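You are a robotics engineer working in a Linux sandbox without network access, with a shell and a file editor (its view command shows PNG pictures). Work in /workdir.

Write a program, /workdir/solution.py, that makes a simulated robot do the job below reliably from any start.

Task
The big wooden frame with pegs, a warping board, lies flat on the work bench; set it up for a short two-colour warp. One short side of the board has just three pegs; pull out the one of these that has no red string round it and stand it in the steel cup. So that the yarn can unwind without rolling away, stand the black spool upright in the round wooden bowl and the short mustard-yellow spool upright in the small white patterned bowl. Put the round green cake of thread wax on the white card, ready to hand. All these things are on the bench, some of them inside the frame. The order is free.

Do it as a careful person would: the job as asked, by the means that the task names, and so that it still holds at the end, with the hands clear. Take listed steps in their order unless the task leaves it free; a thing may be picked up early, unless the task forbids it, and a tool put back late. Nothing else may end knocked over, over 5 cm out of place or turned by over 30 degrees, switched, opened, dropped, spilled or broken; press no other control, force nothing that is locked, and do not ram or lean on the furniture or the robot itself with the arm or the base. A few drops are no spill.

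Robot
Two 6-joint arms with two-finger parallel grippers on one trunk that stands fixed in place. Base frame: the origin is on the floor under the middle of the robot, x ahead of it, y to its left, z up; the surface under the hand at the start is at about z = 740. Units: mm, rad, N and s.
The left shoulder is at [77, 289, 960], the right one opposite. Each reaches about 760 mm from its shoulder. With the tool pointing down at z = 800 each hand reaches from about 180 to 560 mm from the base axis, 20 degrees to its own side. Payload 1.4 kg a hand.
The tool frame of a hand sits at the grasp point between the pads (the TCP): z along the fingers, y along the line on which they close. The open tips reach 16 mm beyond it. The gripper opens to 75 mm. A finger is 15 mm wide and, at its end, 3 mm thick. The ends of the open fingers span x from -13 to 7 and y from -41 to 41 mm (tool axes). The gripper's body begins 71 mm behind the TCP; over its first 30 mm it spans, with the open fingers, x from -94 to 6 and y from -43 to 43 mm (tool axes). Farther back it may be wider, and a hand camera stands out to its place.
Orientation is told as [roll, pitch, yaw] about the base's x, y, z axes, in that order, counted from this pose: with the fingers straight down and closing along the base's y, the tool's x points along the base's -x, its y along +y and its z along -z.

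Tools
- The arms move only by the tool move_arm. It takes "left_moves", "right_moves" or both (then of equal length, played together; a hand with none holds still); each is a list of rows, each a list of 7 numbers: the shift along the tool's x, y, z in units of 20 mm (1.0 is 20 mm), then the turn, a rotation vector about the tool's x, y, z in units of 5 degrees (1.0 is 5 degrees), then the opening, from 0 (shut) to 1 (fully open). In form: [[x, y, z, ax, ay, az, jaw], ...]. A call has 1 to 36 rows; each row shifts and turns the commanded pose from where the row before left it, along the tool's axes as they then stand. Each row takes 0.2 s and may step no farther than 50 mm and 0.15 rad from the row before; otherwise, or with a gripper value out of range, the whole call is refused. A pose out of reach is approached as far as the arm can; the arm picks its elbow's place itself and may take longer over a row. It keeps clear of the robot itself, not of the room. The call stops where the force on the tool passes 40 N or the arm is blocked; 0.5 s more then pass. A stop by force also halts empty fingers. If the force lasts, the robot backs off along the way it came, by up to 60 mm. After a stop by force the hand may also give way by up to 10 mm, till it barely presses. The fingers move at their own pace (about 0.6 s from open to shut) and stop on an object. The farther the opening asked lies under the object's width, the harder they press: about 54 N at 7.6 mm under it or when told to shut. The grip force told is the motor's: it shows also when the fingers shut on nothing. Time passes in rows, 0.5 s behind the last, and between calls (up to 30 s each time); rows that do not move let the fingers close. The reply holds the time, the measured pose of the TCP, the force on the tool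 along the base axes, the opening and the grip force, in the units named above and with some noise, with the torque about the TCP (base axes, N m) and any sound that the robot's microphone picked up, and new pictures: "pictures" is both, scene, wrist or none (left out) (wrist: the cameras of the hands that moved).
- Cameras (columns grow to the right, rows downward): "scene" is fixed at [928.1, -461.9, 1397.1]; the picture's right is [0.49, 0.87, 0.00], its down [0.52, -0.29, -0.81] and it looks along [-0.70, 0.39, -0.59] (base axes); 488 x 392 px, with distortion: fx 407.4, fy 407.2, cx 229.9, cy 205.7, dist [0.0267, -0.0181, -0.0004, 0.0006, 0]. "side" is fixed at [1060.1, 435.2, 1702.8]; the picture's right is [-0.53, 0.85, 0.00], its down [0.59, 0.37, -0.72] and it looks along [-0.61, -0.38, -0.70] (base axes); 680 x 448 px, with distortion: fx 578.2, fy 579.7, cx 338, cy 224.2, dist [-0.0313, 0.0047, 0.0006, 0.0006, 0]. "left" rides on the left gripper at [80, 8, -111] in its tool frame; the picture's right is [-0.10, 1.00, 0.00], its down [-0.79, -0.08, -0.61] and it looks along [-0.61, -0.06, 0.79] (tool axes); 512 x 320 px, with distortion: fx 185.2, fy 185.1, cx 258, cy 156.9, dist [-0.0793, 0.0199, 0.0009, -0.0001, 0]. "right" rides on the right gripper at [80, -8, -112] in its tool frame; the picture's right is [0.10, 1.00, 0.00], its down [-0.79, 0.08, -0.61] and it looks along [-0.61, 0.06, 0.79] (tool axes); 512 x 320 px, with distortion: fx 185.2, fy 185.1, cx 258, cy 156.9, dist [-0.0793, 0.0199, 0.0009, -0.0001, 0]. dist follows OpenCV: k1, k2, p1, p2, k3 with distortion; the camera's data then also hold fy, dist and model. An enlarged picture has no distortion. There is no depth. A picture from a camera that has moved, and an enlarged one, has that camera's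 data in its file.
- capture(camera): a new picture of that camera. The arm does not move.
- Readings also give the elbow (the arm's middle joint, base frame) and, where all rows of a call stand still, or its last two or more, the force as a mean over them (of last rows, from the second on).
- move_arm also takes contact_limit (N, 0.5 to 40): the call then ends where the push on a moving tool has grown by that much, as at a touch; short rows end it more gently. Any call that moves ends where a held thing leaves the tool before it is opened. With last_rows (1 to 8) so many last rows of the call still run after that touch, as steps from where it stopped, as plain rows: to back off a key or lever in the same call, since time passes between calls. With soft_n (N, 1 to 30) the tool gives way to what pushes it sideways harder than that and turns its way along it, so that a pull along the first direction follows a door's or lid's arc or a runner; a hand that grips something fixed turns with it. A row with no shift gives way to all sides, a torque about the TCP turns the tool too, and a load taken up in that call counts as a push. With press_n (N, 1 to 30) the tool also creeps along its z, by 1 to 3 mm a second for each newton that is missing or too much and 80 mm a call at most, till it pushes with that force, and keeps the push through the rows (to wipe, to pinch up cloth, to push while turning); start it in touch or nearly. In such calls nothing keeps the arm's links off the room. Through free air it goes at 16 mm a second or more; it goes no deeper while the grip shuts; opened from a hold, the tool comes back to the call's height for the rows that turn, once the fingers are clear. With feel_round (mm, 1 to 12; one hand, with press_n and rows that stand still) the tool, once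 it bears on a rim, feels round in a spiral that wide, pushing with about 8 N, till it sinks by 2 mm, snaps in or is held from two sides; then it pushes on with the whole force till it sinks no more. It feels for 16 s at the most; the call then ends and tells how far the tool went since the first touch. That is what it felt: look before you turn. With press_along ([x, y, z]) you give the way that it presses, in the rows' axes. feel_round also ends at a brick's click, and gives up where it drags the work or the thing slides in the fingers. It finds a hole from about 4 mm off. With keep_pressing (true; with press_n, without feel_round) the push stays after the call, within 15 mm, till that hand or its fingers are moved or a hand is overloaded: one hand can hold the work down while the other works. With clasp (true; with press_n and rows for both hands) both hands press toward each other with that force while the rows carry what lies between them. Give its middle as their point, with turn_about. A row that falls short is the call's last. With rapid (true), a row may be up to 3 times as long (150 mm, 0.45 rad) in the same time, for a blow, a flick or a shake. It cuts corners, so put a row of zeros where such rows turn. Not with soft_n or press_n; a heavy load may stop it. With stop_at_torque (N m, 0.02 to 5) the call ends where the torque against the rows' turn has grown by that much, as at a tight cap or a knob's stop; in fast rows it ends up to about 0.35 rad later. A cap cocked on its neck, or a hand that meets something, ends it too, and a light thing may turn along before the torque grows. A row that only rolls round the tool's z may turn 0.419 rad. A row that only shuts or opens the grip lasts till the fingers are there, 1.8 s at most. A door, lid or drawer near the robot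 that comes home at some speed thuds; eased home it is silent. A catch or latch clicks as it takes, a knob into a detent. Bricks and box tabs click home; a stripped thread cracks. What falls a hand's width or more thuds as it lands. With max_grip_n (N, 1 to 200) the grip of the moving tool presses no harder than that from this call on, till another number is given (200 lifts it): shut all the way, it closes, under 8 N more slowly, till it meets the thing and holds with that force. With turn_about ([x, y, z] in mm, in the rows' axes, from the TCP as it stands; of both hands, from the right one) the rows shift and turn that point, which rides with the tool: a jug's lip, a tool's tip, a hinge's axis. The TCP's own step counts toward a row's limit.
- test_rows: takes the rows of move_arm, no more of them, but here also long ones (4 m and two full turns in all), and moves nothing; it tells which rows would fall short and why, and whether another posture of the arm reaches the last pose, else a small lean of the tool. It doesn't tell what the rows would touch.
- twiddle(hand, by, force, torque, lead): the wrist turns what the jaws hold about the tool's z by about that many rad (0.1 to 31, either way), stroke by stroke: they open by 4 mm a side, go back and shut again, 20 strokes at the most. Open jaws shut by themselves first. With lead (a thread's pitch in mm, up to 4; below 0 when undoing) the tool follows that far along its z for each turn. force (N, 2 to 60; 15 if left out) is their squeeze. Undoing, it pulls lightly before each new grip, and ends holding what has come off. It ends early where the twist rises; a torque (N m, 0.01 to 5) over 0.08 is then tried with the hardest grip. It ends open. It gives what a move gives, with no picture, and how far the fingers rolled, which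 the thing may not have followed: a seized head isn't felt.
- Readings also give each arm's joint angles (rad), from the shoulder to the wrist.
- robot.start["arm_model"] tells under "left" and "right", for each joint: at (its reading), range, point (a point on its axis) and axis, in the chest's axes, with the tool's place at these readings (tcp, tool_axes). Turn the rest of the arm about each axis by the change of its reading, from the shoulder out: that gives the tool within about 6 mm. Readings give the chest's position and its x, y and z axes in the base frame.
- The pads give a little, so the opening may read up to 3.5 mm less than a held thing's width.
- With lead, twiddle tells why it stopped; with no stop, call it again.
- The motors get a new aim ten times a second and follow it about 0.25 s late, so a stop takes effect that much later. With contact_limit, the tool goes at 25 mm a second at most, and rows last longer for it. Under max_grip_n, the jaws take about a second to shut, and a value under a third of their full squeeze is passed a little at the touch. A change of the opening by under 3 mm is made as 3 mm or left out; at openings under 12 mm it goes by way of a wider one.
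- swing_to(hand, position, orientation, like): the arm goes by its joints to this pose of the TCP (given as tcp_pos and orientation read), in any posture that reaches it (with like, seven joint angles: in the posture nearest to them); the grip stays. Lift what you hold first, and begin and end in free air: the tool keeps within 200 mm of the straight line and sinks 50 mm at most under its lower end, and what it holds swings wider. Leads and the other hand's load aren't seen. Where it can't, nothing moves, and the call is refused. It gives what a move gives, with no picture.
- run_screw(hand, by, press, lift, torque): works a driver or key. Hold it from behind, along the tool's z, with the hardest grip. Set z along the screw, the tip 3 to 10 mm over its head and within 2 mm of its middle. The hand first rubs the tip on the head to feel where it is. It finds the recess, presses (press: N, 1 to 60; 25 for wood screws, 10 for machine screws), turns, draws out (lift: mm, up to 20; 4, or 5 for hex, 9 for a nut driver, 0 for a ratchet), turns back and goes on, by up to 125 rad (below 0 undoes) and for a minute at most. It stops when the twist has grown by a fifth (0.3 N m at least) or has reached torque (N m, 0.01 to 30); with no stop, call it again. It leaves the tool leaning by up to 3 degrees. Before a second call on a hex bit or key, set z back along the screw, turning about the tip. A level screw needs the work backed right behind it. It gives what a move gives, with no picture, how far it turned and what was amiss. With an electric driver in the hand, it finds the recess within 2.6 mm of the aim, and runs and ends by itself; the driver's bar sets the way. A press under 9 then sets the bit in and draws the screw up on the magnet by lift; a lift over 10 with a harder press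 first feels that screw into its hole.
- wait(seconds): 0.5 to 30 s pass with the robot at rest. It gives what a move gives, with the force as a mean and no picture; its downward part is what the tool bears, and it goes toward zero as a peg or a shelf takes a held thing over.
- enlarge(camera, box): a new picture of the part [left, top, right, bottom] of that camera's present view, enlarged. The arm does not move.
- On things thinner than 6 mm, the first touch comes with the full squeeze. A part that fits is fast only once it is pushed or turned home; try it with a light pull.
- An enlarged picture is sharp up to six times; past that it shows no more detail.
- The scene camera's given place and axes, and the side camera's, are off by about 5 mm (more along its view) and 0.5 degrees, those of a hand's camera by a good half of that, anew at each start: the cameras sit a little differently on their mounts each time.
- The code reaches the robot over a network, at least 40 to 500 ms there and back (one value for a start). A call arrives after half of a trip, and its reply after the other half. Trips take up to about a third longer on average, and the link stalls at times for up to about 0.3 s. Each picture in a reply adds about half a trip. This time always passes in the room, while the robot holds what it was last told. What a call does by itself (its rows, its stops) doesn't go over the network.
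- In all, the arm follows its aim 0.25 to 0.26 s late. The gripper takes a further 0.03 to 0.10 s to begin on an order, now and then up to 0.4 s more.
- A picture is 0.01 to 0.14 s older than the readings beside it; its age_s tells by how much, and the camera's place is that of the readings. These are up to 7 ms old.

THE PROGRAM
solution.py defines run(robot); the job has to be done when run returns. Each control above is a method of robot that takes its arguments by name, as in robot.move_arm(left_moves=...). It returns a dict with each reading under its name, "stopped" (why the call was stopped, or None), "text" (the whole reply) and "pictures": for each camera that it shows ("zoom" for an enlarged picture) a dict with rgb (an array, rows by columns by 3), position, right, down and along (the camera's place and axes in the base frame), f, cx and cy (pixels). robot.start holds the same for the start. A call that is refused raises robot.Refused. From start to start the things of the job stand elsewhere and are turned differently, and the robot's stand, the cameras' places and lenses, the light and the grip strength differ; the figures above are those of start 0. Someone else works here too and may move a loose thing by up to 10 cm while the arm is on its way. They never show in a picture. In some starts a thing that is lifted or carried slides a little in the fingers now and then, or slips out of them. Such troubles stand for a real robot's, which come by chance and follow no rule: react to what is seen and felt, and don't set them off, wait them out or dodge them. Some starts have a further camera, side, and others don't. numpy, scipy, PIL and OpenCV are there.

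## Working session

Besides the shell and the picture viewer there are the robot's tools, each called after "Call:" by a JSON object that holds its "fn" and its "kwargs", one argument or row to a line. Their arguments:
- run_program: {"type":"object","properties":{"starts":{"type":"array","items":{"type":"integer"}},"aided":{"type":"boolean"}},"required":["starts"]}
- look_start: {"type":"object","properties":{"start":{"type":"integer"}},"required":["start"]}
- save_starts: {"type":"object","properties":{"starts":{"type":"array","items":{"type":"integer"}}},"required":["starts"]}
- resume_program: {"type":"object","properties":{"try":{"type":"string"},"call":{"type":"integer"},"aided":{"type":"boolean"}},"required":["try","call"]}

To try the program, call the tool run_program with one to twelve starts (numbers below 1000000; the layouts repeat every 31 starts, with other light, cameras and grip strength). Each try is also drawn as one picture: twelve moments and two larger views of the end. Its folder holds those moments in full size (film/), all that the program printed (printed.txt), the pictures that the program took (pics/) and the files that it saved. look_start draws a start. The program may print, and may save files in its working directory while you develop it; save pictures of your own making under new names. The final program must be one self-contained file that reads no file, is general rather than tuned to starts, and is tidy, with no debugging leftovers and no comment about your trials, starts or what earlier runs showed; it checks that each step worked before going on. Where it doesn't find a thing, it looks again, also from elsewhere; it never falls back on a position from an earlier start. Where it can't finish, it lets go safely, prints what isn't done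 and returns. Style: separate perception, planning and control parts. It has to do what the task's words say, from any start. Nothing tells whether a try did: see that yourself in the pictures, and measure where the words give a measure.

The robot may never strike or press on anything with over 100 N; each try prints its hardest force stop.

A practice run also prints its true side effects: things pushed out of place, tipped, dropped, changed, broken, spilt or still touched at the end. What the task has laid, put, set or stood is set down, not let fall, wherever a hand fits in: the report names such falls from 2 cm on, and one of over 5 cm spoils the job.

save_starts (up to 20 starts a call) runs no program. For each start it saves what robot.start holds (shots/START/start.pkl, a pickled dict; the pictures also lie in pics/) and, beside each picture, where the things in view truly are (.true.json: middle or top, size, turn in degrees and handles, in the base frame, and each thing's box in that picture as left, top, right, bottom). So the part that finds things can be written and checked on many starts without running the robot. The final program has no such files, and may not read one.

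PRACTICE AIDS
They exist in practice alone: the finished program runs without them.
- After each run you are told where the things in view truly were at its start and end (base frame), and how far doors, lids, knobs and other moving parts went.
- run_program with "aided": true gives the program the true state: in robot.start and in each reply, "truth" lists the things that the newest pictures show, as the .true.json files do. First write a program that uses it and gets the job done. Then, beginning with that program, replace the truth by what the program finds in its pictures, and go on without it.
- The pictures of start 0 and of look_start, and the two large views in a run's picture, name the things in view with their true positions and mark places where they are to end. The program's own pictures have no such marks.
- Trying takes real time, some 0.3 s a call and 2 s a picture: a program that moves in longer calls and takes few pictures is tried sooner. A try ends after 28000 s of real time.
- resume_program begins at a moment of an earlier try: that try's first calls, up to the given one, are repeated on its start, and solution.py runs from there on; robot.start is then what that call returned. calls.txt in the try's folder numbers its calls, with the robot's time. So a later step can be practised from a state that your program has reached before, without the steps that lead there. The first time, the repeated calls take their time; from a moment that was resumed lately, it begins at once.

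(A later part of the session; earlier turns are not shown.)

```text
   black spool   left  [415 207 819] h-15 t24 0.0 (gap 33 52 m 0.55) -> [545 137 826] h-15 t24 0.0 (gap 22 24 m 0.66) t 0.6 0.4 [956. 926. 897.] [929. 929. 894.]
   mustard spool right [ 325 -330  791] h-82 t25 0.3 (gap 32 28 m 0.35) -> [ 445 -344  795] h-7 t25 2.1 (gap 26 6 m 0.57) t 0.5 0.4 [952. 918. 885.] [870. 870. 870.]
18 view [ 518 -194  924] h51 t30
   wax           left  [466   2 761] h-22 t20 0.4 (gap 17 16 m 0.67) -> [557  73 761] h-45 t20 0.4 (gap 25 19 m 0.23) t 0.5 0.4 [985. 985. 885.] [870. 870. 870.]
   peg           left  [ 426 -139  916] h-52 t41 0.0 (gap 43 95 m 0.42) -> [406 103 886] h-30 t39 0.0 (gap 88 20 m 0.56) t 0.6 0.4 [984. 982. 981.] [1048. 1048. 1013.]
   black spool   left  [417 261 819] h-7 t25 0.0 (gap 33 57 m 0.55) -> [547 191 826] h-15 t24 0.0 (gap 22 24 m 0.69) t 0.6 0.4 [956. 926. 897.] [929. 929. 894.]
   mustard spool right [ 271 -282  791] h89 t24 0.9 (gap 41 22 m 0.19) -> [ 381 -318  795] h-7 t25 2.2 (gap 26 6 m 0.33) t 0.5 0.4 [952. 918. 885.] [870. 870. 870.]
19 view [ 469 -148  924] h51 t30
   wax           left  [417  48 761] h-15 t15 0.1 (gap 28 21 m 0.70) -> [507 118 762] h-45 t15 0.1 (gap 26 22 m 0.70) t 0.7 0.4 [985. 985. 885.] [824. 847. 870.]
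   peg           left  [376 -93 917] h-52 t26 0.0 (gap 39 95 m 0.44) -> [355 150 887] h-30 t24 0.0 (gap 98 20 m 0.52) t 0.8 0.4 [988. 992. 995.] [1049. 1049. 1014.]
   black spool   left  [366 307 819] h0 t20 0.0 (gap 34 63 m 0.40) -> [497 237 826] h-7 t20 0.0 (gap 40 24 m 0.77) t 0.6 0.4 [957. 928. 901.] [929. 929. 894.]
   mustard spool right [ 295 -290  791] h-75 t24 0.5 (gap 37 39 m 0.19) -> [ 393 -203  795] h15 t24 2.1 (gap 39 6 m 0.38) t 0.6 0.4 [952. 918. 885.] [870. 870. 870.]
20 view [ 516 -249  924] h51 t30
   wax           left  [463 -52 761] h-22 t20 0.4 (gap 17 15 m 0.50) -> [554  19 761] h-45 t20 1.1 (gap 24 18 m 0.13) t 0.6 0.4 [985. 985. 885.] [870. 870. 870.]
   peg           right [ 422 -196  916] h14 t35 0.0 (gap 42 96 m 0.72) -> [404  46 886] h45 t34 0.0 (gap 91 20 m 0.53) t 0.6 0.4 [986. 987. 987.] [1013. 1013. 1013.]
   black spool   left  [415 208 819] h-15 t24 0.0 (gap 33 53 m 0.53) -> [545 137 826] h-15 t24 0.0 (gap 22 24 m 0.70) t 0.7 0.4 [956. 926. 897.] [929. 929. 894.]
   mustard spool right [ 272 -314  791] h-82 t25 0.7 (gap 37 48 m 0.23) -> [ 391 -410  795] h-15 t24 2.1 (gap 37 6 m 0.47) t 0.5 0.4 [952. 918. 885.] [870. 870. 870.]
21 view [ 527 -195  924] h51 t30
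   wax           left  [473   2 761] h-22 t20 0.4 (gap 17 15 m 0.65) -> [564  73 761] h-45 t20 0.9 (gap 26 19 m 0.16) t 0.6 0.4 [985. 985. 885.] [870. 870. 870.]
   peg           left  [ 434 -140  916] h-52 t41 0.0 (gap 43 95 m 0.41) -> [413 102 886] h-30 t39 0.0 (gap 88 20 m 0.58) t 0.6 0.4 [985. 985. 981.] [1048. 1048. 1013.]
   black spool   left  [423 260 819] h-7 t25 0.0 (gap 33 57 m 0.57) -> [553 191 826] h-15 t24 0.0 (gap 22 24 m 0.65) t 0.6 0.4 [956. 926. 897.] [929. 929. 894.]
   mustard spool right [ 287 -241  791] h97 t24 0.5 (gap 41 27 m 0.22) -> [ 412 -313  795] h0 t24 2.1 (gap 48 6 m 0.40) t 0.6 0.4 [952. 918. 885.] [870. 870. 870.]
22 view [ 570 -200  924] h51 t30
    wax NO PLAN
   peg           right [ 476 -148  916] h22 t45 0.0 (gap 45 96 m 0.65) -> [457  95 885] h45 t45 0.0 (gap 81 20 m 0.46) t 0.5 0.4 [982. 980. 977.] [1012. 1012. 1012.]
   black spool   left  [467 257 818] h-7 t30 0.0 (gap 32 56 m 0.63) -> [597 187 825] h0 t29 0.0 (gap 34 24 m 0.46) t 0.5 0.4 [955. 924. 894.] [928. 928. 893.]
   mustard spool right [ 353 -357  792] h-7 t20 0.0 (gap 43 52 m 0.35) -> [ 466 -270  796] h7 t20 2.2 (gap 54 6 m 0.75) t 0.6 0.4 [952. 918. 885.] [905. 905. 870.]
23 view [ 477 -255  924] h51 t30
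   wax           right [424 -60 761] h37 t20 0.2 (gap 20 17 m 0.87) -> [516   9 761] h75 t20 0.3 (gap 57 21 m 0.13) t 0.7 0.4 [985. 985. 885.] [905. 905. 870.]
   peg           right [ 383 -203  917] h14 t25 0.0 (gap 39 96 m 0.61) -> [365  40 887] h45 t24 0.0 (gap 98 20 m 0.40) t 0.7 0.4 [989. 992. 996.] [1014. 1014. 1014.]
   black spool   left  [375 202 819] h-14 t20 0.0 (gap 34 54 m 0.50) -> [505 133 826] h-22 t20 0.0 (gap 31 24 m 0.67) t 0.8 0.4 [957. 928. 901.] [929. 929. 894.]
   mustard spool right [ 237 -351  791] h-105 t24 1.4 (gap 32 42 m 0.07) -> [ 399 -432  795] h-22 t24 2.1 (gap 33 6 m 0.44) t 0.5 0.5 [952. 918. 885.] [870. 870. 870.]
24 view [ 566 -196  924] h51 t30
    wax NO PLAN
   peg           right [ 473 -145  916] h22 t45 0.0 (gap 45 96 m 0.65) -> [455  98 885] h45 t45 0.0 (gap 81 20 m 0.46) t 0.5 0.4 [982. 980. 977.] [1012. 1012. 1012.]
   black spool   left  [464 262 818] h-7 t30 0.0 (gap 32 56 m 0.64) -> [595 190 825] h-7 t30 0.0 (gap 22 24 m 0.43) t 0.5 0.4 [955. 924. 894.] [928. 928. 893.]
   mustard spool right [ 334 -344  791] h59 t24 0.3 (gap 41 77 m 0.38) -> [ 492 -294  795] h0 t24 2.1 (gap 34 6 m 0.77) t 0.6 0.4 [952. 918. 885.] [870. 870. 870.]
25 view [ 568 -144  925] h51 t30
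   wax           left  [517  54 761] h-90 t24 1.7 (gap 8 9 m 0.36) -> [604 123 761] h-45 t24 0.9 (gap 20 15 m 0.15) t 0.4 0.4 [985. 985. 885.] [870. 870. 870.]
   peg           left  [474 -90 916] h-45 t41 0.0 (gap 43 95 m 0.51) -> [454 151 886] h-22 t39 0.0 (gap 88 20 m 0.63) t 0.5 0.5 [984. 982. 981.] [1048. 1048. 1013.]
   black spool   left  [463 309 819] h0 t24 0.0 (gap 33 62 m 0.73) -> [594 240 826] h-7 t25 0.0 (gap 29 24 m 0.38) t 0.5 0.4 [956. 926. 897.] [929. 929. 894.]
   mustard spool right [ 348 -230  792] h14 t20 0.0 (gap 43 41 m 0.31) -> [ 488 -286  796] h0 t20 2.2 (gap 46 6 m 0.81) t 0.7 0.4 [952. 918. 885.] [870. 870. 870.]
26 view [ 519 -195  924] h51 t30
   wax           left  [467   2 761] h-22 t20 0.4 (gap 17 16 m 0.62) -> [558  73 761] h-45 t20 1.0 (gap 25 19 m 0.11) t 0.6 0.4 [985. 985. 885.] [870. 870. 870.]
   peg           right [ 426 -143  916] h22 t35 0.0 (gap 42 96 m 0.72) -> [407  99 886] h45 t34 0.1 (gap 91 20 m 0.31) t 0.6 0.4 [986. 987. 988.] [1013. 1013. 1013.]
   black spool   left  [417 261 819] h-7 t25 0.0 (gap 33 57 m 0.59) -> [547 191 826] h-15 t24 0.0 (gap 22 24 m 0.62) t 0.6 0.4 [956. 926. 897.] [929. 929. 894.]
   mustard spool right [ 356 -351  792] h-7 t20 0.1 (gap 43 42 m 0.35) -> [ 446 -249  796] h7 t20 2.2 (gap 68 6 m 0.66) t 0.6 0.4 [952. 918. 885.] [905. 905. 870.]
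27 view [ 524 -196  924] h51 t30
   wax           left  [471   0 761] h-22 t20 0.4 (gap 17 16 m 0.70) -> [562  71 761] h-45 t20 0.2 (gap 25 19 m 0.35) t 0.6 0.4 [985. 985. 885.] [870. 870. 870.]
   peg           left  [ 431 -141  916] h-52 t41 0.0 (gap 43 95 m 0.50) -> [411 101 886] h-30 t39 0.0 (gap 88 20 m 0.51) t 0.6 0.4 [985. 985. 981.] [1048. 1048. 1013.]
   black spool   left  [421 259 819] h-7 t25 0.0 (gap 33 58 m 0.51) -> [551 189 826] h-15 t24 0.0 (gap 22 24 m 0.75) t 0.6 0.4 [956. 926. 897.] [929. 929. 894.]
   mustard spool right [ 334 -350  791] h52 t25 0.3 (gap 41 48 m 0.36) -> [ 437 -285  795] h0 t24 2.1 (gap 42 6 m 0.53) t 0.6 0.4 [952. 918. 885.] [905. 905. 870.]
28 view [ 522 -197  924] h51 t30
   wax           left  [469   0 761] h-22 t20 0.3 (gap 17 16 m 0.63) -> [560  72 761] h-45 t20 1.1 (gap 26 19 m 0.14) t 0.5 0.4 [985. 985. 885.] [870. 870. 870.]
   peg           right [ 428 -146  916] h22 t40 0.0 (gap 43 96 m 0.62) -> [409  97 886] h45 t39 0.1 (gap 88 20 m 0.52) t 0.6 0.4 [984. 983. 983.] [1013. 1013. 1013.]
   black spool   left  [419 259 819] h-7 t25 0.0 (gap 33 58 m 0.57) -> [549 190 826] h-15 t24 0.0 (gap 22 24 m 0.64) t 0.6 0.4 [956. 926. 897.] [929. 929. 894.]
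   mustard spool right [ 302 -357  791] h67 t24 0.4 (gap 41 65 m 0.29) -> [ 429 -277  795] h0 t24 2.1 (gap 48 6 m 0.49) t 0.5 0.4 [952. 918. 885.] [905. 905. 870.]
29 view [ 516 -198  924] h51 t30
   wax           left  [462  -3 761] h-22 t20 0.4 (gap 16 15 m 0.69) -> [552  69 761] h-45 t20 0.4 (gap 26 18 m 0.27) t 0.6 0.4 [985. 985. 885.] [870. 870. 870.]
   peg           right [ 423 -148  916] h22 t35 0.0 (gap 42 96 m 0.71) -> [403  93 886] h52 t35 0.1 (gap 91 20 m 0.35) t 0.6 0.4 [986. 987. 988.] [1013. 1013. 1013.]
   black spool   left  [410 256 819] h-7 t25 0.0 (gap 33 57 m 0.53) -> [541 187 826] h-15 t24 0.0 (gap 22 24 m 0.71) t 0.6 0.4 [956. 926. 897.] [929. 929. 894.]
   mustard spool right [ 347 -259  792] h-52 t20 0.2 (gap 43 21 m 0.40) -> [ 364 -353  796] h-7 t20 2.2 (gap 50 6 m 0.35) t 0.6 0.4 [952. 918. 885.] [905. 905. 870.]
30 view [ 523 -149  924] h51 t30
   wax           left  [471  47 761] h-22 t20 0.3 (gap 17 16 m 0.78) -> [562 118 761] h-52 t20 0.1 (gap 22 22 m 0.46) t 0.6 0.4 [985. 985. 885.] [870. 870. 870.]
   peg           left  [431 -94 917] h-45 t31 0.0 (gap 40 95 m 0.34) -> [410 148 886] h-22 t29 0.0 (gap 95 20 m 0.64) t 0.6 0.4 [987. 989. 991.] [1048. 1048. 1013.]
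   black spool   left  [421 306 819] h0 t24 0.0 (gap 33 62 m 0.51) -> [551 236 826] h-7 t25 0.0 (gap 30 24 m 0.79) t 0.6 0.4 [956. 926. 897.] [929. 929. 894.]
   mustard spool right [ 334 -251  791] h-59 t24 0.3 (gap 38 27 m 0.37) -> [ 444 -206  795] h15 t24 2.1 (gap 26 6 m 0.60) t 0.8 0.4 [952. 918. 885.] [870. 870. 870.]
```

```bash
cd /workdir; ls; ls dev parts dev/parts 2>/dev/null; cat dev/build.sh; wc -l parts/* dev/parts/* 2>/dev/null
```

```text
dev
parts
pics
runs
shots
solution.py
start0
viz
dev:
armfit.py
board.npy
board.py
build.sh
calib.py
col.py
colstat.py
conv.py
core.py
data.py
kin.py
ortho.py
ov.py
poses.pkl
prog.py
sheet.py
t_err.py
t_link.py
t_one.py
t_plan.py
t_survey.py
t_two.py
tools.py

parts:
0_head.py
1_models.py
2_view.py
3_world.py
4_plan.py
5_control.py
cat /workdir/parts/[0-9]_*.py > /workdir/dev/prog.py
  113 parts/0_head.py
  274 parts/1_models.py
  251 parts/2_view.py
  308 parts/3_world.py
  148 parts/4_plan.py
  218 parts/5_control.py
 1312 total
```

```bash
cd /workdir; cat parts/0_head.py parts/1_models.py
```

```text
"""Set up a warping board: idle peg into the cup, spools into their bowls, wax onto the card.

Perception fits shape models to the pictures; the wooden frame serves as the landmark that tells
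where each camera, and so each hand, truly is.  Planning picks an arm, a grasp and a way that are
in reach and clear of everything known.  Control moves in short legs, looks after each one and
checks every step.  Units are mm, rad and N; poses are 4x4 matrices in the base frame.
"""
import itertools
from collections import namedtuple

import cv2
import numpy as np
from scipy.spatial.transform import Rotation

BENCH_Z = 740.0
UP = np.array([0.0, 0.0, 1.0])
FLAT = 1 - UP
SIDES = ("left", "right")
FULL_OPENING = 75.0


# ======================================================================================
# Geometry
# ======================================================================================

def length(v):
    return np.linalg.norm(v, axis=-1)


def unit(v):
    return v / np.maximum(length(v), 1e-9)[..., None]


def dot(a, b):
    return np.sum(a * b, axis=-1)


def spin(vector):
    return Rotation.from_rotvec(vector).as_matrix()


def frame(rotation=np.eye(3), origin=(0, 0, 0)):
    pose = np.eye(4)
    pose[:3, :3], pose[:3, 3] = rotation, origin
    return pose


def inverse(pose):
    return frame(pose[:3, :3].T, -pose[:3, :3].T @ pose[:3, 3])


def to_world(pose, points):
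    """Points given in the pose's axes, in the base frame; a stack of poses gives a stack of results."""
    origin = pose[:3, 3] if pose.ndim == 2 else pose[..., None, :3, 3]
    return np.asarray(points) @ np.swapaxes(pose[..., :3, :3], -1, -2) + origin


def to_local(pose, points):
    return (np.asarray(points) - pose[:3, 3]) @ pose[:3, :3]


def shifted(pose, shift):
    return frame(pose[:3, :3], pose[:3, 3] + shift)


def twisted(pose, twist, pivot=None):
    """The pose turned by twist[:3] about the pivot (its own origin by default), shifted by twist[3:]."""
    pivot = pose[:3, 3] if pivot is None else pivot
    turn = spin(twist[:3])
    return frame(turn, pivot - turn @ pivot + twist[3:]) @ pose


def twist_between(start, end):
    turn = Rotation.from_matrix(end[:3, :3] @ start[:3, :3].T).as_rotvec()
    return np.concatenate([turn, end[:3, 3] - start[:3, 3]])


def between(start, end, shares):
    """The poses at these shares of the straight way from start to end."""
    twists = np.outer(shares, twist_between(start, end))
    poses = np.tile(start, (len(twists), 1, 1))
    poses[:, :3, :3] = spin(twists[:, :3]) @ start[:3, :3]
    poses[:, :3, 3] += twists[:, 3:]
    return poses


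def tool_axes(roll, pitch, yaw):
    return Rotation.from_euler("xyz", [roll, pitch, yaw]).as_matrix() @ np.diag([-1.0, 1.0, -1.0])


def angle_from_up(direction):
    return np.arccos(np.clip(direction[2], -1, 1))


def grid(*axes):
    return np.stack(np.meshgrid(*axes, indexing="ij"), -1).reshape(-1, len(axes)).astype(float)


def ring(radius, height, count=24):
    angles = np.arange(count) * 2 * np.pi / count
    return np.column_stack([radius * np.cos(angles), radius * np.sin(angles), np.full(count, height)])


def across(direction):
    """Two unit vectors square to the direction(s) and to each other."""
    first = unit(np.cross(direction, [0.31, 0.95, 0.04]))
    return first, np.cross(direction, first)

def box_distance(beyond):
    """Signed distance from a box, given how far the point lies beyond it along each axis."""
    return length(np.maximum(beyond, 0)) + np.minimum(beyond.max(-1), 0)


# ======================================================================================
# Models of the things and of the robot
# ======================================================================================

# Mean and spread of (log R/G, log B/G, log G), counted from the colour of the bench top.
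COLOURS = {
    "beech": ((0.27, -0.25, -0.40), (0.07, 0.17, 0.50)),
    "hole": ((0.08, 0.10, -1.70), (0.25, 0.30, 0.50)),
    "mustard": ((0.11, -0.68, -0.75), (0.07, 0.18, 0.45)),
    "black": ((-0.15, 0.34, -2.10), (0.13, 0.15, 0.50)),
    "green": ((-0.43, -0.18, -0.25), (0.09, 0.13, 0.50)),
    "white": ((-0.17, 0.30, 0.25), (0.06, 0.08, 0.45)),
    "walnut": ((0.18, -0.05, -1.05), (0.07, 0.14, 0.25)),
    "steel": ((-0.04, -0.02, -0.65), (0.06, 0.09, 0.35)),
    "finger": ((-0.22, 0.40, -1.10), (0.14, 0.18, 0.65)),
}

Outline = namedtuple("Outline", "colour points tangents outward")


def silhouette(colour, vertices, eye, count=64):
    """Evenly spaced points on the outline of a convex solid as it is seen from the eye."""
    middle = vertices.mean(0)
    sight = unit(middle - eye)
    rays = vertices - eye
    flat = rays @ np.column_stack(across(sight)) / np.maximum(rays @ sight, 5)[:, None]
    order = cv2.convexHull((1000 * flat).astype(np.float32), returnPoints=False).ravel()
    order = np.append(order, order[0])
    run = np.append(0, np.cumsum(length(np.diff(flat[order], axis=0))))
    at = (np.arange(count) + 0.5) * run[-1] / count
    piece = np.searchsorted(run, at) - 1
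    start, end = vertices[order[piece]], vertices[order[piece + 1]]
    points = start + (end - start) * ((at - run[piece]) / np.diff(run)[piece])[:, None]
    return Outline(colour, points, unit(end - start), unit(points - middle))


class Shape:
    """A convex solid with its origin under its middle; a vessel also has a floor and a mouth."""

    def __init__(self, colour, layers, floor=None, mouth_colour=None):
        self.colour, self.floor, self.mouth_colour = colour, floor, mouth_colour
        self.vertices = layers.reshape(-1, 3)
        self.height = self.vertices[:, 2].max()
        self.radius = length(self.vertices[:, :2]).max()
        self.mouth = layers[-1] * [0.945, 0.945, 1]
        self.pieces = [self.vertices]
        if floor:
            self.pieces = [np.roll(layers, -i, axis=1)[:, :4:3].reshape(-1, 3) for i in range(0, 36, 3)]


def turned(*profile):
    """The rings of a solid of revolution, from (radius, height) pairs."""
    return np.array([ring(radius, height, 36) for radius, height in profile])


SHAPES = {
    "peg": Shape("beech", turned((7.4, 0), (7.4, 174), (6.2, 176))),
    "cup": Shape("steel", turned((30, 0), (32.3, 5), (35, 115)), floor=4, mouth_colour="black"),
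    "black spool": Shape("black", turned((15.5, 0), (20.3, 6), (22.2, 18), (22.2, 96), (20.4, 106), (13, 113))),
    "mustard spool": Shape("mustard", turned((18, 0), (22.8, 5), (24.4, 15), (23.3, 60), (21.6, 70), (11, 77))),
    "wooden bowl": Shape("walnut", turned((29, 0), (45.6, 16), (54.8, 36), (59.6, 59)), floor=7),
    "white bowl": Shape("white", turned((24, 0), (37.5, 10), (45, 28), (50, 56)), floor=4),
    "wax": Shape("green", turned((16, 0), (18.6, 2), (18.5, 13), (14.5, 16))),
    "card": Shape("white", grid([-38, 38], [-63.5, 63.5], [0.3])[None]),
}
SHAPES["fixed peg"] = SHAPES["peg"]


class Body:
    """A thing of known shape at an estimated pose."""

    def __init__(self, name, pose):
        self.name, self.pose, self.shape = name, pose, SHAPES[name]

    @property
    def foot(self):
        return self.pose[:3, 3]

    @property
    def axis(self):
        return self.pose[:3, 2]

    @property
    def middle(self):
        return self.foot + self.axis * self.shape.height / 2

    pivot = middle

    def pieces(self):
        return [to_world(self.pose, piece) for piece in self.shape.pieces]

    def outlines(self, eye):
        found = [silhouette(self.shape.colour, to_world(self.pose, self.shape.vertices), eye)]
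        mouth = to_world(self.pose, self.shape.mouth)
        if self.shape.mouth_colour and unit(eye - mouth[0]) @ self.axis > 0.15:
            found.append(silhouette(self.shape.mouth_colour, mouth, eye))
        return found

    def spheres(self):
        """Spheres (x, y, z, radius) in the thing's own axes that fill it."""
        height, radius = self.shape.height, self.shape.radius
        if height < 2 * radius:
            return np.column_stack([ring(radius - height / 2, height / 2, 6), np.full(6, height / 2)])
        return grid([0], [0], np.linspace(radius, height - radius, int(height / radius / 1.5) + 1), [radius])

    def distance(self, points):
        """Signed distance of the points from the thing, taken as a cylinder or, if a vessel, as a tube."""
        local = to_local(self.pose, points)
        half = self.shape.height / 2
        outside = length(local[..., :2]) - self.shape.radius
        if self.shape.floor:
            outside = np.maximum(outside, -4 - outside)
        return box_distance(np.stack([outside, np.abs(local[..., 2] - half) - half], -1))


# The frame, in its own axes: the origin is the first hole on top of the three-peg side, x runs
# along that side and y toward the other short side.  A rail is given by two opposite corners.
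RAILS = np.array([
    [[-86, -20.2, -40], [494, 21, 0]],
    [[-86, 860, -40], [494, 901.5, 0]],
    [[-53.4, -42, -39.7], [-13.2, 923, 2]],
    [[430.6, -42, -38.7], [470.8, 923, 2]],
])
PEG_HOLES = grid(69.0 * np.arange(7), [0.4], [0])
OTHER_HOLES = grid([-33.3], 56.4 + 173.6 * np.arange(3), [2])
HOLE_RADIUS, HOLE_DEPTH = 7.3, 31.5
FRAME_AT_REST = frame(spin([-0.0240, -0.0107, 0]), [0, 0, BENCH_Z + 65.3])


class Board:
    """The wooden frame: four rails with holes."""

    name = "frame"

    def __init__(self, pose):
        self.pose = pose

    @property
    def pivot(self):
        return self.pose[:3, 3]

    def pieces(self):
        for low, high in RAILS:
            step = np.where(high - low > 100, (high - low) / 16, 0)
            for i in range(16):
                yield to_world(self.pose, grid(*zip(low + i * step, high - (15 - i) * step)))

    def outlines(self, eye):
        eye, axes = to_local(self.pose, eye), np.eye(3)
        parts = {"beech": [], "hole": []}
        for low, high in RAILS:
            along = int(np.argmax(high - low))
            sideways, middle, half = axes[1 - along], (low + high) / 2, (high - low) / 2
            for out, up in itertools.product((sideways, -sideways), (UP, -UP)):
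                corner = middle + (out + up) * (half - 0.4)
                if ((eye - corner) @ out > 0) != ((eye - corner) @ up > 0):
                    points = corner + np.outer(np.arange(80 - half[along], half[along] - 80, 9), axes[along])
                    parts["beech"].append(np.broadcast_arrays(points, axes[along], out + up))
        spokes = ring(1, 0, 10)
        for hole in np.vstack([PEG_HOLES, OTHER_HOLES]):
            if unit(eye - hole)[2] > 0.3:
                parts["hole"].append((hole + HOLE_RADIUS * spokes - 0.5 * UP, np.cross(UP, spokes), spokes))
        merged = {colour: np.concatenate(found, axis=1) @ self.pose[:3, :3].T
                  for colour, found in parts.items() if found}
        return [Outline(colour, points + self.pivot, *rest) for colour, (points, *rest) in merged.items()]

    def probes(self, eye):
        """Points that should look like the rails (weight 1) and points just beside them (weight -1)."""
        points = []
        for low, high in RAILS:
            along = np.eye(3)[np.argmax(high - low)]
            middles = (low + high) / 2 + np.outer(np.linspace(-0.38, 0.38, 24), along * (high - low))
            beside = unit(np.cross(along, middles - to_local(self.pose, eye)))
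            half_width = 20 * np.abs(beside).sum(axis=1, keepdims=True)
            points.append(np.stack([middles + k * half_width * beside for k in (-1.5, -0.6, 0.6, 1.5)], 1))
        points = np.vstack(points).reshape(-1, 3)
        return to_world(self.pose, points), np.tile([-1, 1, 1, -1], len(points) // 4)

    def peg_pose(self, hole):
        return self.pose @ frame(origin=PEG_HOLES[hole] - HOLE_DEPTH * UP)

    def distance(self, points):
        local = to_local(self.pose, points)[..., None, :]
        return box_distance(np.maximum(RAILS[:, 0] - local, local - RAILS[:, 1])).min(-1)


def finger_vertices(opening, sign):
    """Corners of one wedge-shaped finger in the tool's axes."""
    tip = grid([-13, 7], sign * (opening / 2 + np.array([0, 3.5])), [16])
    root = grid([-94, 7], sign * (opening / 2 + np.array([0, 27])), [-71])
    return np.vstack([tip, root])


def finger_spheres(opening):
    """Spheres (x, y, z, radius) in the tool's axes that fill the fingers."""
    wedge = [(14, (-10, 4), 2), (2, (-14, 3), 3.5), (-14, (-24, -10, 2), 5.5),
             (-40, (-48, -24, -2), 9), (-66, (-84, -58, -32, -6), 13.5)]
    return np.array([(x, sign * (opening / 2 + radius), z, radius)
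                     for z, xs, radius in wedge for x in xs for sign in (-1, 1)])


PALM_BOX = grid([-94, 6], [-64, 64], [-68, -135])
HAND_SPHERES = np.vstack([
    grid([-80, -44, -8], [-32, 0, 32], [-87], [16]),
    grid([-44], [0], [-115, -150, -190], [32]), [(-100, 0, -166, 42), (-44, 0, -240, 48)],
    grid([0, 20, 40, 60], [0], [-122], [10]), [(86, 0, -119, 24)],
])
TRUNK = np.array([[-200, -430, 0], [120, 430, 950]])

Posture = namedtuple("Posture", "angles points axes")


class Linkage:
    """An arm's kinematics: a turning base, three parallel joints and a wrist with two joints."""

    ELBOW_RANGE = (0.55, 2.72)

    def __init__(self, start, side):
        model = start["arm_model"][side]
        chest = frame(np.transpose(start["chest axes"]), start["chest position"])
        moving = np.diff(model["range"])[:, 0] > 0
        points = to_world(chest, np.array(model["point"])[moving])
        axes = unit(np.array(model["axis"])[moving] @ chest[:3, :3].T)
        tool = chest @ frame(Rotation.from_matrix(np.transpose(model["tool_axes"])).as_matrix(), model["tcp"])
        wrist = points[5] + axes[5] * ((points[4] - points[5]) @ axes[5])
        self.wrist = to_local(tool, wrist)
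        self.base = points[0] * FLAT + points[1] * UP
        self.links = length(np.diff([self.base, *points[1:4], wrist], axis=0))
        own = self.posture(tool)
        signs = np.sign(dot(own.axes, axes))
        travel = np.array(model["range"])[moving]
        travel[2] = self.ELBOW_RANGE
        travel -= np.array(model["at"])[moving, None]
        self.limits = np.sort(own.angles[:, None] + signs[:, None] * travel, axis=1)

    def posture(self, poses):
        """The joints' angles, places and axes with the tool at the pose (or at each of a stack of poses)."""
        offset, upper, fore, last = self.links
        pointing, wrist = poses[..., :3, 2], poses[..., :3, :3] @ self.wrist + poses[..., :3, 3]
        radial = unit((wrist - self.base) * FLAT)
        normal = np.cross(UP, radial)
        link = unit(pointing - normal * dot(pointing, normal)[..., None])
        swivel = np.cross(link, normal)
        shoulder, knuckle = self.base + offset * radial, wrist - last * link
        span = knuckle - shoulder
        bend = np.arccos(np.clip((dot(span, span) - upper ** 2 - fore ** 2) / (2 * upper * fore), -1, 1))
        lean = (np.arctan2(dot(span, radial), span[..., 2])
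                - np.arctan2(fore * np.sin(bend), upper + fore * np.cos(bend)))
        elbow = shoulder + upper * (np.sin(lean)[..., None] * radial + np.cos(lean)[..., None] * UP)
        angles = [np.arctan2(radial[..., 1], radial[..., 0]), lean, bend,
                  np.arctan2(dot(link, radial), link[..., 2]) % (2 * np.pi) - lean - bend,
                  np.arcsin(np.clip(dot(np.cross(link, pointing), swivel), -1, 1)),
                  np.arctan2(dot(swivel, poses[..., :3, 1]), -dot(swivel, poses[..., :3, 0]))]
        points = np.broadcast_arrays(self.base, shoulder, elbow, knuckle, wrist, wrist)
        axes = np.broadcast_arrays(UP, normal, normal, normal, swivel, pointing)
        return Posture(np.stack(angles, -1), np.stack(points, -2), np.stack(axes, -2))

    def margin(self, poses):
        """How far the most strained joint is from its limit; below 0 the pose is out of reach."""
        angles = self.posture(poses).angles
        return np.minimum(angles - self.limits[:, 0], self.limits[:, 1] - angles).min(-1)

    def spheres(self, pose):
        """Spheres that fill the upper arm and the forearm."""
        joints = self.posture(pose).points
        points = np.vstack([np.linspace(joints[1], joints[2], 7), np.linspace(joints[2], joints[3], 7)])
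        return np.column_stack([points, np.full(len(points), 48.0)])


def placed(poses, spheres):
    """Spheres that are given in the axes of the pose (or of each of a stack), in the base frame."""
    centres = to_world(poses, spheres[:, :3])
    return np.concatenate([centres, np.broadcast_to(spheres[:, 3:], centres.shape[:-1] + (1,))], -1)
```

```bash
cd /workdir; cat parts/2_view.py
```

```text
# ======================================================================================
# Perception: single pictures
# ======================================================================================

Edges = namedtuple("Edges", "points offsets quality gradients")
USUAL_BENCH_TINT = np.array([0.27, -0.42, 4.7])


def camera_pose(picture):
    axes = np.column_stack([picture["right"], picture["down"], picture["along"]])
    return frame(Rotation.from_matrix(axes).as_matrix(), picture["position"])


class View:
    """A picture with its lens, the camera's estimated pose and a map of what hides what."""

    def __init__(self, picture, pose, bench_tint):
        self.pose, self.bench_tint = pose, bench_tint
        self.pivot = self.eye
        self.focal = np.array([picture["f"], picture.get("fy", picture["f"])])
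        self.centre = np.array([picture["cx"], picture["cy"]]) - 0.5
        self.distortion = np.array(picture.get("dist", np.zeros(5)))
        self.rgb = cv2.GaussianBlur(np.asarray(picture["rgb"], np.float32), (0, 0), 0.7)
        self.size = np.array(self.rgb.shape[1::-1])
        red, green, blue = np.moveaxis(np.log(self.rgb + 6), -1, 0)
        self.tint = np.dstack([red - green, blue - green, green])
        self._likeness = {}
        self.map_solids([], [])

    @property
    def eye(self):
        return self.pose[:3, 3]

    def project(self, points):
        """Pixels of the points, and whether they lie in the picture."""
        local = to_local(self.pose, points)
        flat = local[..., :2] / np.maximum(local[..., 2:], 1e-3)
        x, y = flat[..., 0], flat[..., 1]
        k1, k2, p1, p2 = self.distortion[:4]
        r2 = np.minimum(x * x + y * y, 4)
        skew = np.stack([2 * p1 * x * y + p2 * (r2 + 2 * x * x), p1 * (r2 + 2 * y * y) + 2 * p2 * x * y], -1)
        pixels = flat * (1 + r2 * (k1 + k2 * r2))[..., None] + skew * (r2 < 4)[..., None]
        pixels = pixels * self.focal + self.centre
        inside = (local[..., 2] > 15) & (r2 < 3.5) & ((pixels > 2) & (pixels < self.size - 3)).all(-1)
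        return pixels, inside

    def scale(self, point):
        """Pixels per mm at the point."""
        return self.focal[0] / length(point - self.eye)

    @staticmethod
    def sample(image, pixels, method=cv2.INTER_LINEAR):
        count, width = pixels.size // 2, 1024
        places = np.zeros((count // width + 1, width, 2), np.float32)
        places.reshape(-1, 2)[:count] = np.clip(pixels.reshape(-1, 2), -9, 9999)
        values = cv2.remap(image, places, None, method, borderMode=cv2.BORDER_REPLICATE)
        return values.reshape((-1,) + image.shape[2:])[:count].reshape(pixels.shape[:-1] + image.shape[2:])

    def map_solids(self, pieces, spheres):
        """Draws convex pieces, given as (name, vertices), and spheres into a map of depths and names."""
        self.names = {name: i + 1 for i, name in enumerate({name for name, _ in pieces})}
        shapes = []
        for name, vertices in pieces:
            ahead = vertices[to_local(self.pose, vertices)[:, 2] > 15]
            if len(ahead) > 2:
                pixels = np.clip(self.project(ahead)[0], -3000, 3000)
                shapes.append((length(ahead - self.eye).min(), self.names[name], pixels))
        for *centre, radius in spheres:
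            depth = to_local(self.pose, centre)[2]
            if depth > 1.5 * radius:
                pixels = self.project(centre)[0] + ring(self.focal[0] * radius / depth, 0, 12)[:, :2]
                shapes.append((length(centre - self.eye) - radius, -1, np.clip(pixels, -3000, 3000)))
        self.solids = np.zeros(self.rgb.shape[:2] + (2,), np.float32) + np.float32([1e5, 0])
        for depth, label, pixels in sorted(shapes, key=lambda shape: -shape[0]):
            hull = cv2.convexHull(np.round(pixels).astype(np.int32))
            cv2.fillConvexPoly(self.solids, hull, (depth, label))
            cv2.polylines(self.solids, [hull], True, (depth, label), 4)

    def visible(self, points, name=None):
        """Pixels of the points, and whether they are in sight; a solid does not hide its own points."""
        pixels, inside = self.project(points)
        depth, label = np.moveaxis(self.sample(self.solids, pixels, cv2.INTER_NEAREST), -1, 0)
        return pixels, inside & ((depth > length(points - self.eye)) | (label == self.names.get(name, 0)))

    def balance(self):
        """Takes the bench's colour in this picture as the reference for all other colours."""
        pixels, seen = self.visible(grid(np.arange(230, 700, 6), np.arange(-520, 520, 6), [BENCH_Z]))
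        tints, expected = self.sample(self.tint, pixels[seen]), self.bench_tint
        for width in (0.08, 0.06, 0.05, 0.04, 0.04):
            weights = np.exp(-0.5 * (((tints - self.bench_tint) / [width, 1.5 * width, 0.45]) ** 2).sum(1))
            self.bench_tint = (weights @ tints + 20 * expected) / (weights.sum() + 20)
        self._likeness = {}

    def likeness(self, colour):
        """For each pixel, from 0 to 1, how well it matches the named colour."""
        if colour not in self._likeness:
            mean, spread = COLOURS[colour]
            off = (self.tint - np.float32(self.bench_tint + mean)) / np.float32(spread)
            self._likeness[colour] = 1 / (1 + (dot(off, off) / 6) ** 2)
        return self._likeness[colour]

    def edges(self, outline, name, reach):
        """Looks across the outline, up to reach pixels, for the border of the outline's colour."""
        pixels, seen = self.visible(outline.points, name)
        points, pixels = outline.points[seen], pixels[seen]
        if not len(points):
            return Edges(points, np.zeros(0), np.zeros(0), points)
        slopes = (self.project(points[:, None] + 0.1 * np.eye(3))[0] - pixels[:, None]) / 0.1
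        along = unit(np.einsum("ni,nij->nj", outline.tangents[seen], slopes))
        normals = along[:, ::-1] * [1, -1]
        normals *= np.sign(np.einsum("ni,nij,nj->n", outline.outward[seen], slopes, normals))[:, None]

        steps = np.arange(-np.ceil(reach) - 3, np.ceil(reach) + 3.1, 0.5)
        strips = (pixels[:, None, None] + steps[:, None, None] * normals[:, None, None]
                  + np.array([-1, 0, 1])[:, None] * along[:, None, None])
        rgb = self.sample(self.rgb, strips).mean(2)
        like = self.sample(self.likeness(outline.colour), strips).mean(2)
        change = (rgb[:, 5:-3] - rgb[:, 3:-5]) / ((rgb[:, 8:] + rgb[:, :-8]) / 2 + 10)
        red, green, blue = np.moveaxis(change, -1, 0)
        strength = np.sqrt(9 * (red - green) ** 2 + 4 * (blue - green) ** 2 + green ** 2)
        fitting = np.clip(like[:, :-8] - like[:, 8:], 0, 1) + 0.15 * like[:, :-8] + 0.05
        steps = steps[5:-5]
        before, peak, after = strength[:, :-2], strength[:, 1:-1], strength[:, 2:]
        quality = ((peak >= before) & (peak > after)) * np.minimum(peak / 0.15, 1) * fitting[:, 1:-1]
        best = np.arange(len(points)), np.argmax(quality * np.exp(-0.85 * (steps / reach) ** 2), 1)
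        bend = np.minimum(before[best] - 2 * peak[best] + after[best], -1e-9)
        offsets = steps[best[1]] + np.clip(0.25 * (before[best] - after[best]) / bend, -0.5, 0.5)
        return Edges(points, offsets, np.minimum(quality[best], 1), np.einsum("nij,nj->ni", slopes, normals))


def slack(turn, shift, axes=np.eye(3)):
    """Standard deviations of a pose about and along these axes, as the factor of a covariance."""
    return np.kron(np.eye(2), axes) * np.concatenate([np.broadcast_to(turn, 3), np.broadcast_to(shift, 3)])


def refine(views, bodies, free, reaches):
    """Moves the free cameras and bodies till the bodies' outlines lie on the edges in the pictures.

    free maps a view or a body to the factor of its pose's prior covariance; the edges are sought
    within each of the reaches in turn.  Returns the covariance that is left for each free pose.
    """
    first = {item: (item.pose, item.pivot.copy()) for item in free}
    slots = {item: slice(6 * i, 6 * i + 6) for i, item in enumerate(free)}
    state, information = np.zeros(6 * len(free)), np.eye(6 * len(free))
    for reach in reaches:
        rows, offsets, quality, noise = [], [], [], []
        for view, body in itertools.product(views, bodies):
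            for outline in body.outlines(view.eye) if view in free or body in free else ():
                edges = view.edges(outline, body.name, reach)
                row = np.zeros((len(edges.offsets), len(state)))
                for item, sign in ((body, 1), (view, -1)):
                    if item in free:
                        lever = np.cross(edges.points - first[item][1], edges.gradients)
                        row[:, slots[item]] = sign * np.hstack([lever, edges.gradients]) @ free[item]
                rows.append(row)
                offsets.append(edges.offsets)
                quality.append(edges.quality)
                noise.append(np.hypot(max(0.5, reach / 3), 0.5 * length(edges.gradients)))
        rows, offsets, quality, noise = map(np.concatenate, (rows, offsets, quality, noise))
        step = np.zeros(len(state))
        for _ in range(4):
            weights = 0.3 * quality / (noise ** 2 + (offsets - rows @ step) ** 2)
            information = rows.T @ (rows * weights[:, None]) + np.eye(len(state))
            step = np.linalg.solve(information, rows.T @ (weights * offsets) - state)
        state += step
        for item, (pose, pivot) in first.items():
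            item.pose = twisted(pose, free[item] @ state[slots[item]], pivot)
    left = np.linalg.inv(information)
    return {item: free[item] @ left[slot, slot] @ free[item].T for item, slot in slots.items()}


def edge_support(view, body):
    """The share of the body's outline that is in sight, and how well the picture bears that part out."""
    outlines = body.outlines(view.eye)
    _, offsets, quality, gradients = map(np.concatenate, zip(*(view.edges(o, body.name, 3) for o in outlines)))
    close = np.abs(offsets) < np.hypot(1.2, 1.2 * length(gradients))
    share = len(quality) / sum(len(outline.points) for outline in outlines)
    return share, float(np.sum(np.minimum(2.5 * quality, 1) * close) / max(len(quality), 1))


def colour_support(view, body, shifts):
    """For the body moved by each of the shifts: the share in sight, and how much its colour stands out."""
    shape = body.shape
    vertices = to_world(body.pose, shape.mouth if shape.mouth_colour else shape.vertices)
    middles = vertices.mean(0) + shifts
    vertices = (vertices - vertices.mean(0))[::3 if len(vertices) > 12 else 1]
    first, second = across(unit(middles - view.eye))
    spokes = ring(1, 0, 12)
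    outward = spokes[:, :1] * first[:, None] + spokes[:, 1:2] * second[:, None]
    rim = vertices[np.argmax(outward.astype(np.float32) @ vertices.T.astype(np.float32), -1)]
    between_corners = (rim + np.roll(rim, 1, axis=1)) / 2
    within = np.hstack([0.75 * rim[:, ::2], 0.75 * between_corners[:, 1::2], 0.35 * rim[:, ::2]])
    around = np.hstack([rim + 9 * outward, between_corners + 9 * unit(outward + np.roll(outward, 1, axis=1))])
    means, shares = [], []
    for offsets in (within, around):
        pixels, seen = view.visible(middles[:, None] + offsets, body.name)
        like = view.sample(view.likeness(shape.mouth_colour or shape.colour), pixels)
        means.append(((like * seen).sum(1) + 0.3) / (seen.sum(1) + 1))
        shares.append(seen.mean(1))
    return np.minimum(*shares), means[0] - means[1]


def weight_of(view, point):
    """Pictures count the less the coarser they show the point."""
    return np.minimum(1.0, view.scale(point) / 0.45) ** 2


def evidence(views, body):
    """How many full sights of the body the pictures give, and how well they bear it out, from 0 to 1."""
    sights = support = 0.0
    for view in views:
        share, edges = edge_support(view, body)
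        colour = colour_support(view, body, np.zeros((1, 3)))[1][0]
        weight = weight_of(view, body.middle) * share ** 2
        sights += weight
        support += weight * (edges + np.clip(colour / 0.6, 0, 1)) / 2
    return sights, support / max(sights, 1e-6)


def string_redness(view, peg):
    """How much redder than its bare wood the reddest band round the lower part of the peg is."""
    facing = unit(np.cross(np.cross(peg.axis, view.eye - peg.middle), peg.axis))
    spokes = [spin(angle * peg.axis) @ facing for angle in np.linspace(-0.9, 0.9, 9)]
    heights = np.arange(HOLE_DEPTH + 3, HOLE_DEPTH + 70, 0.4)
    pixels, seen = view.visible(peg.foot + heights[:, None, None] * peg.axis + 8 * np.array(spokes), peg.name)
    if seen.mean() < 0.8:
        return np.nan
    tints = view.sample(view.tint, pixels)
    bands = np.median(tints[..., 0] + tints[..., 1], axis=1)
    return bands.max() - np.median(bands)


def frame_contrast(view, board, moves):
    """How well the rails stand out in the picture if the frame is moved in each of these ways."""
    points, weights = board.probes(view.eye)
    like = cv2.GaussianBlur(view.likeness("beech"), (0, 0), 1.5) - 0.4
    scores = []
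    for chunk in np.array_split(moves, len(moves) // 1000 + 1):
        pixels, seen = view.visible(to_world(chunk, points), board.name)
        scores.append((view.sample(like, pixels) * seen) @ weights / len(weights))
    return np.concatenate(scores)


def moves_about(pivot, twists):
    """For each twist, the rigid move that turns about the pivot and then shifts."""
    moves = np.tile(np.eye(4), (len(twists), 1, 1))
    moves[:, :3, :3] = spin(twists[:, :3])
    moves[:, :3, 3] = pivot - moves[:, :3, :3] @ pivot + twists[:, 3:]
    return moves
```

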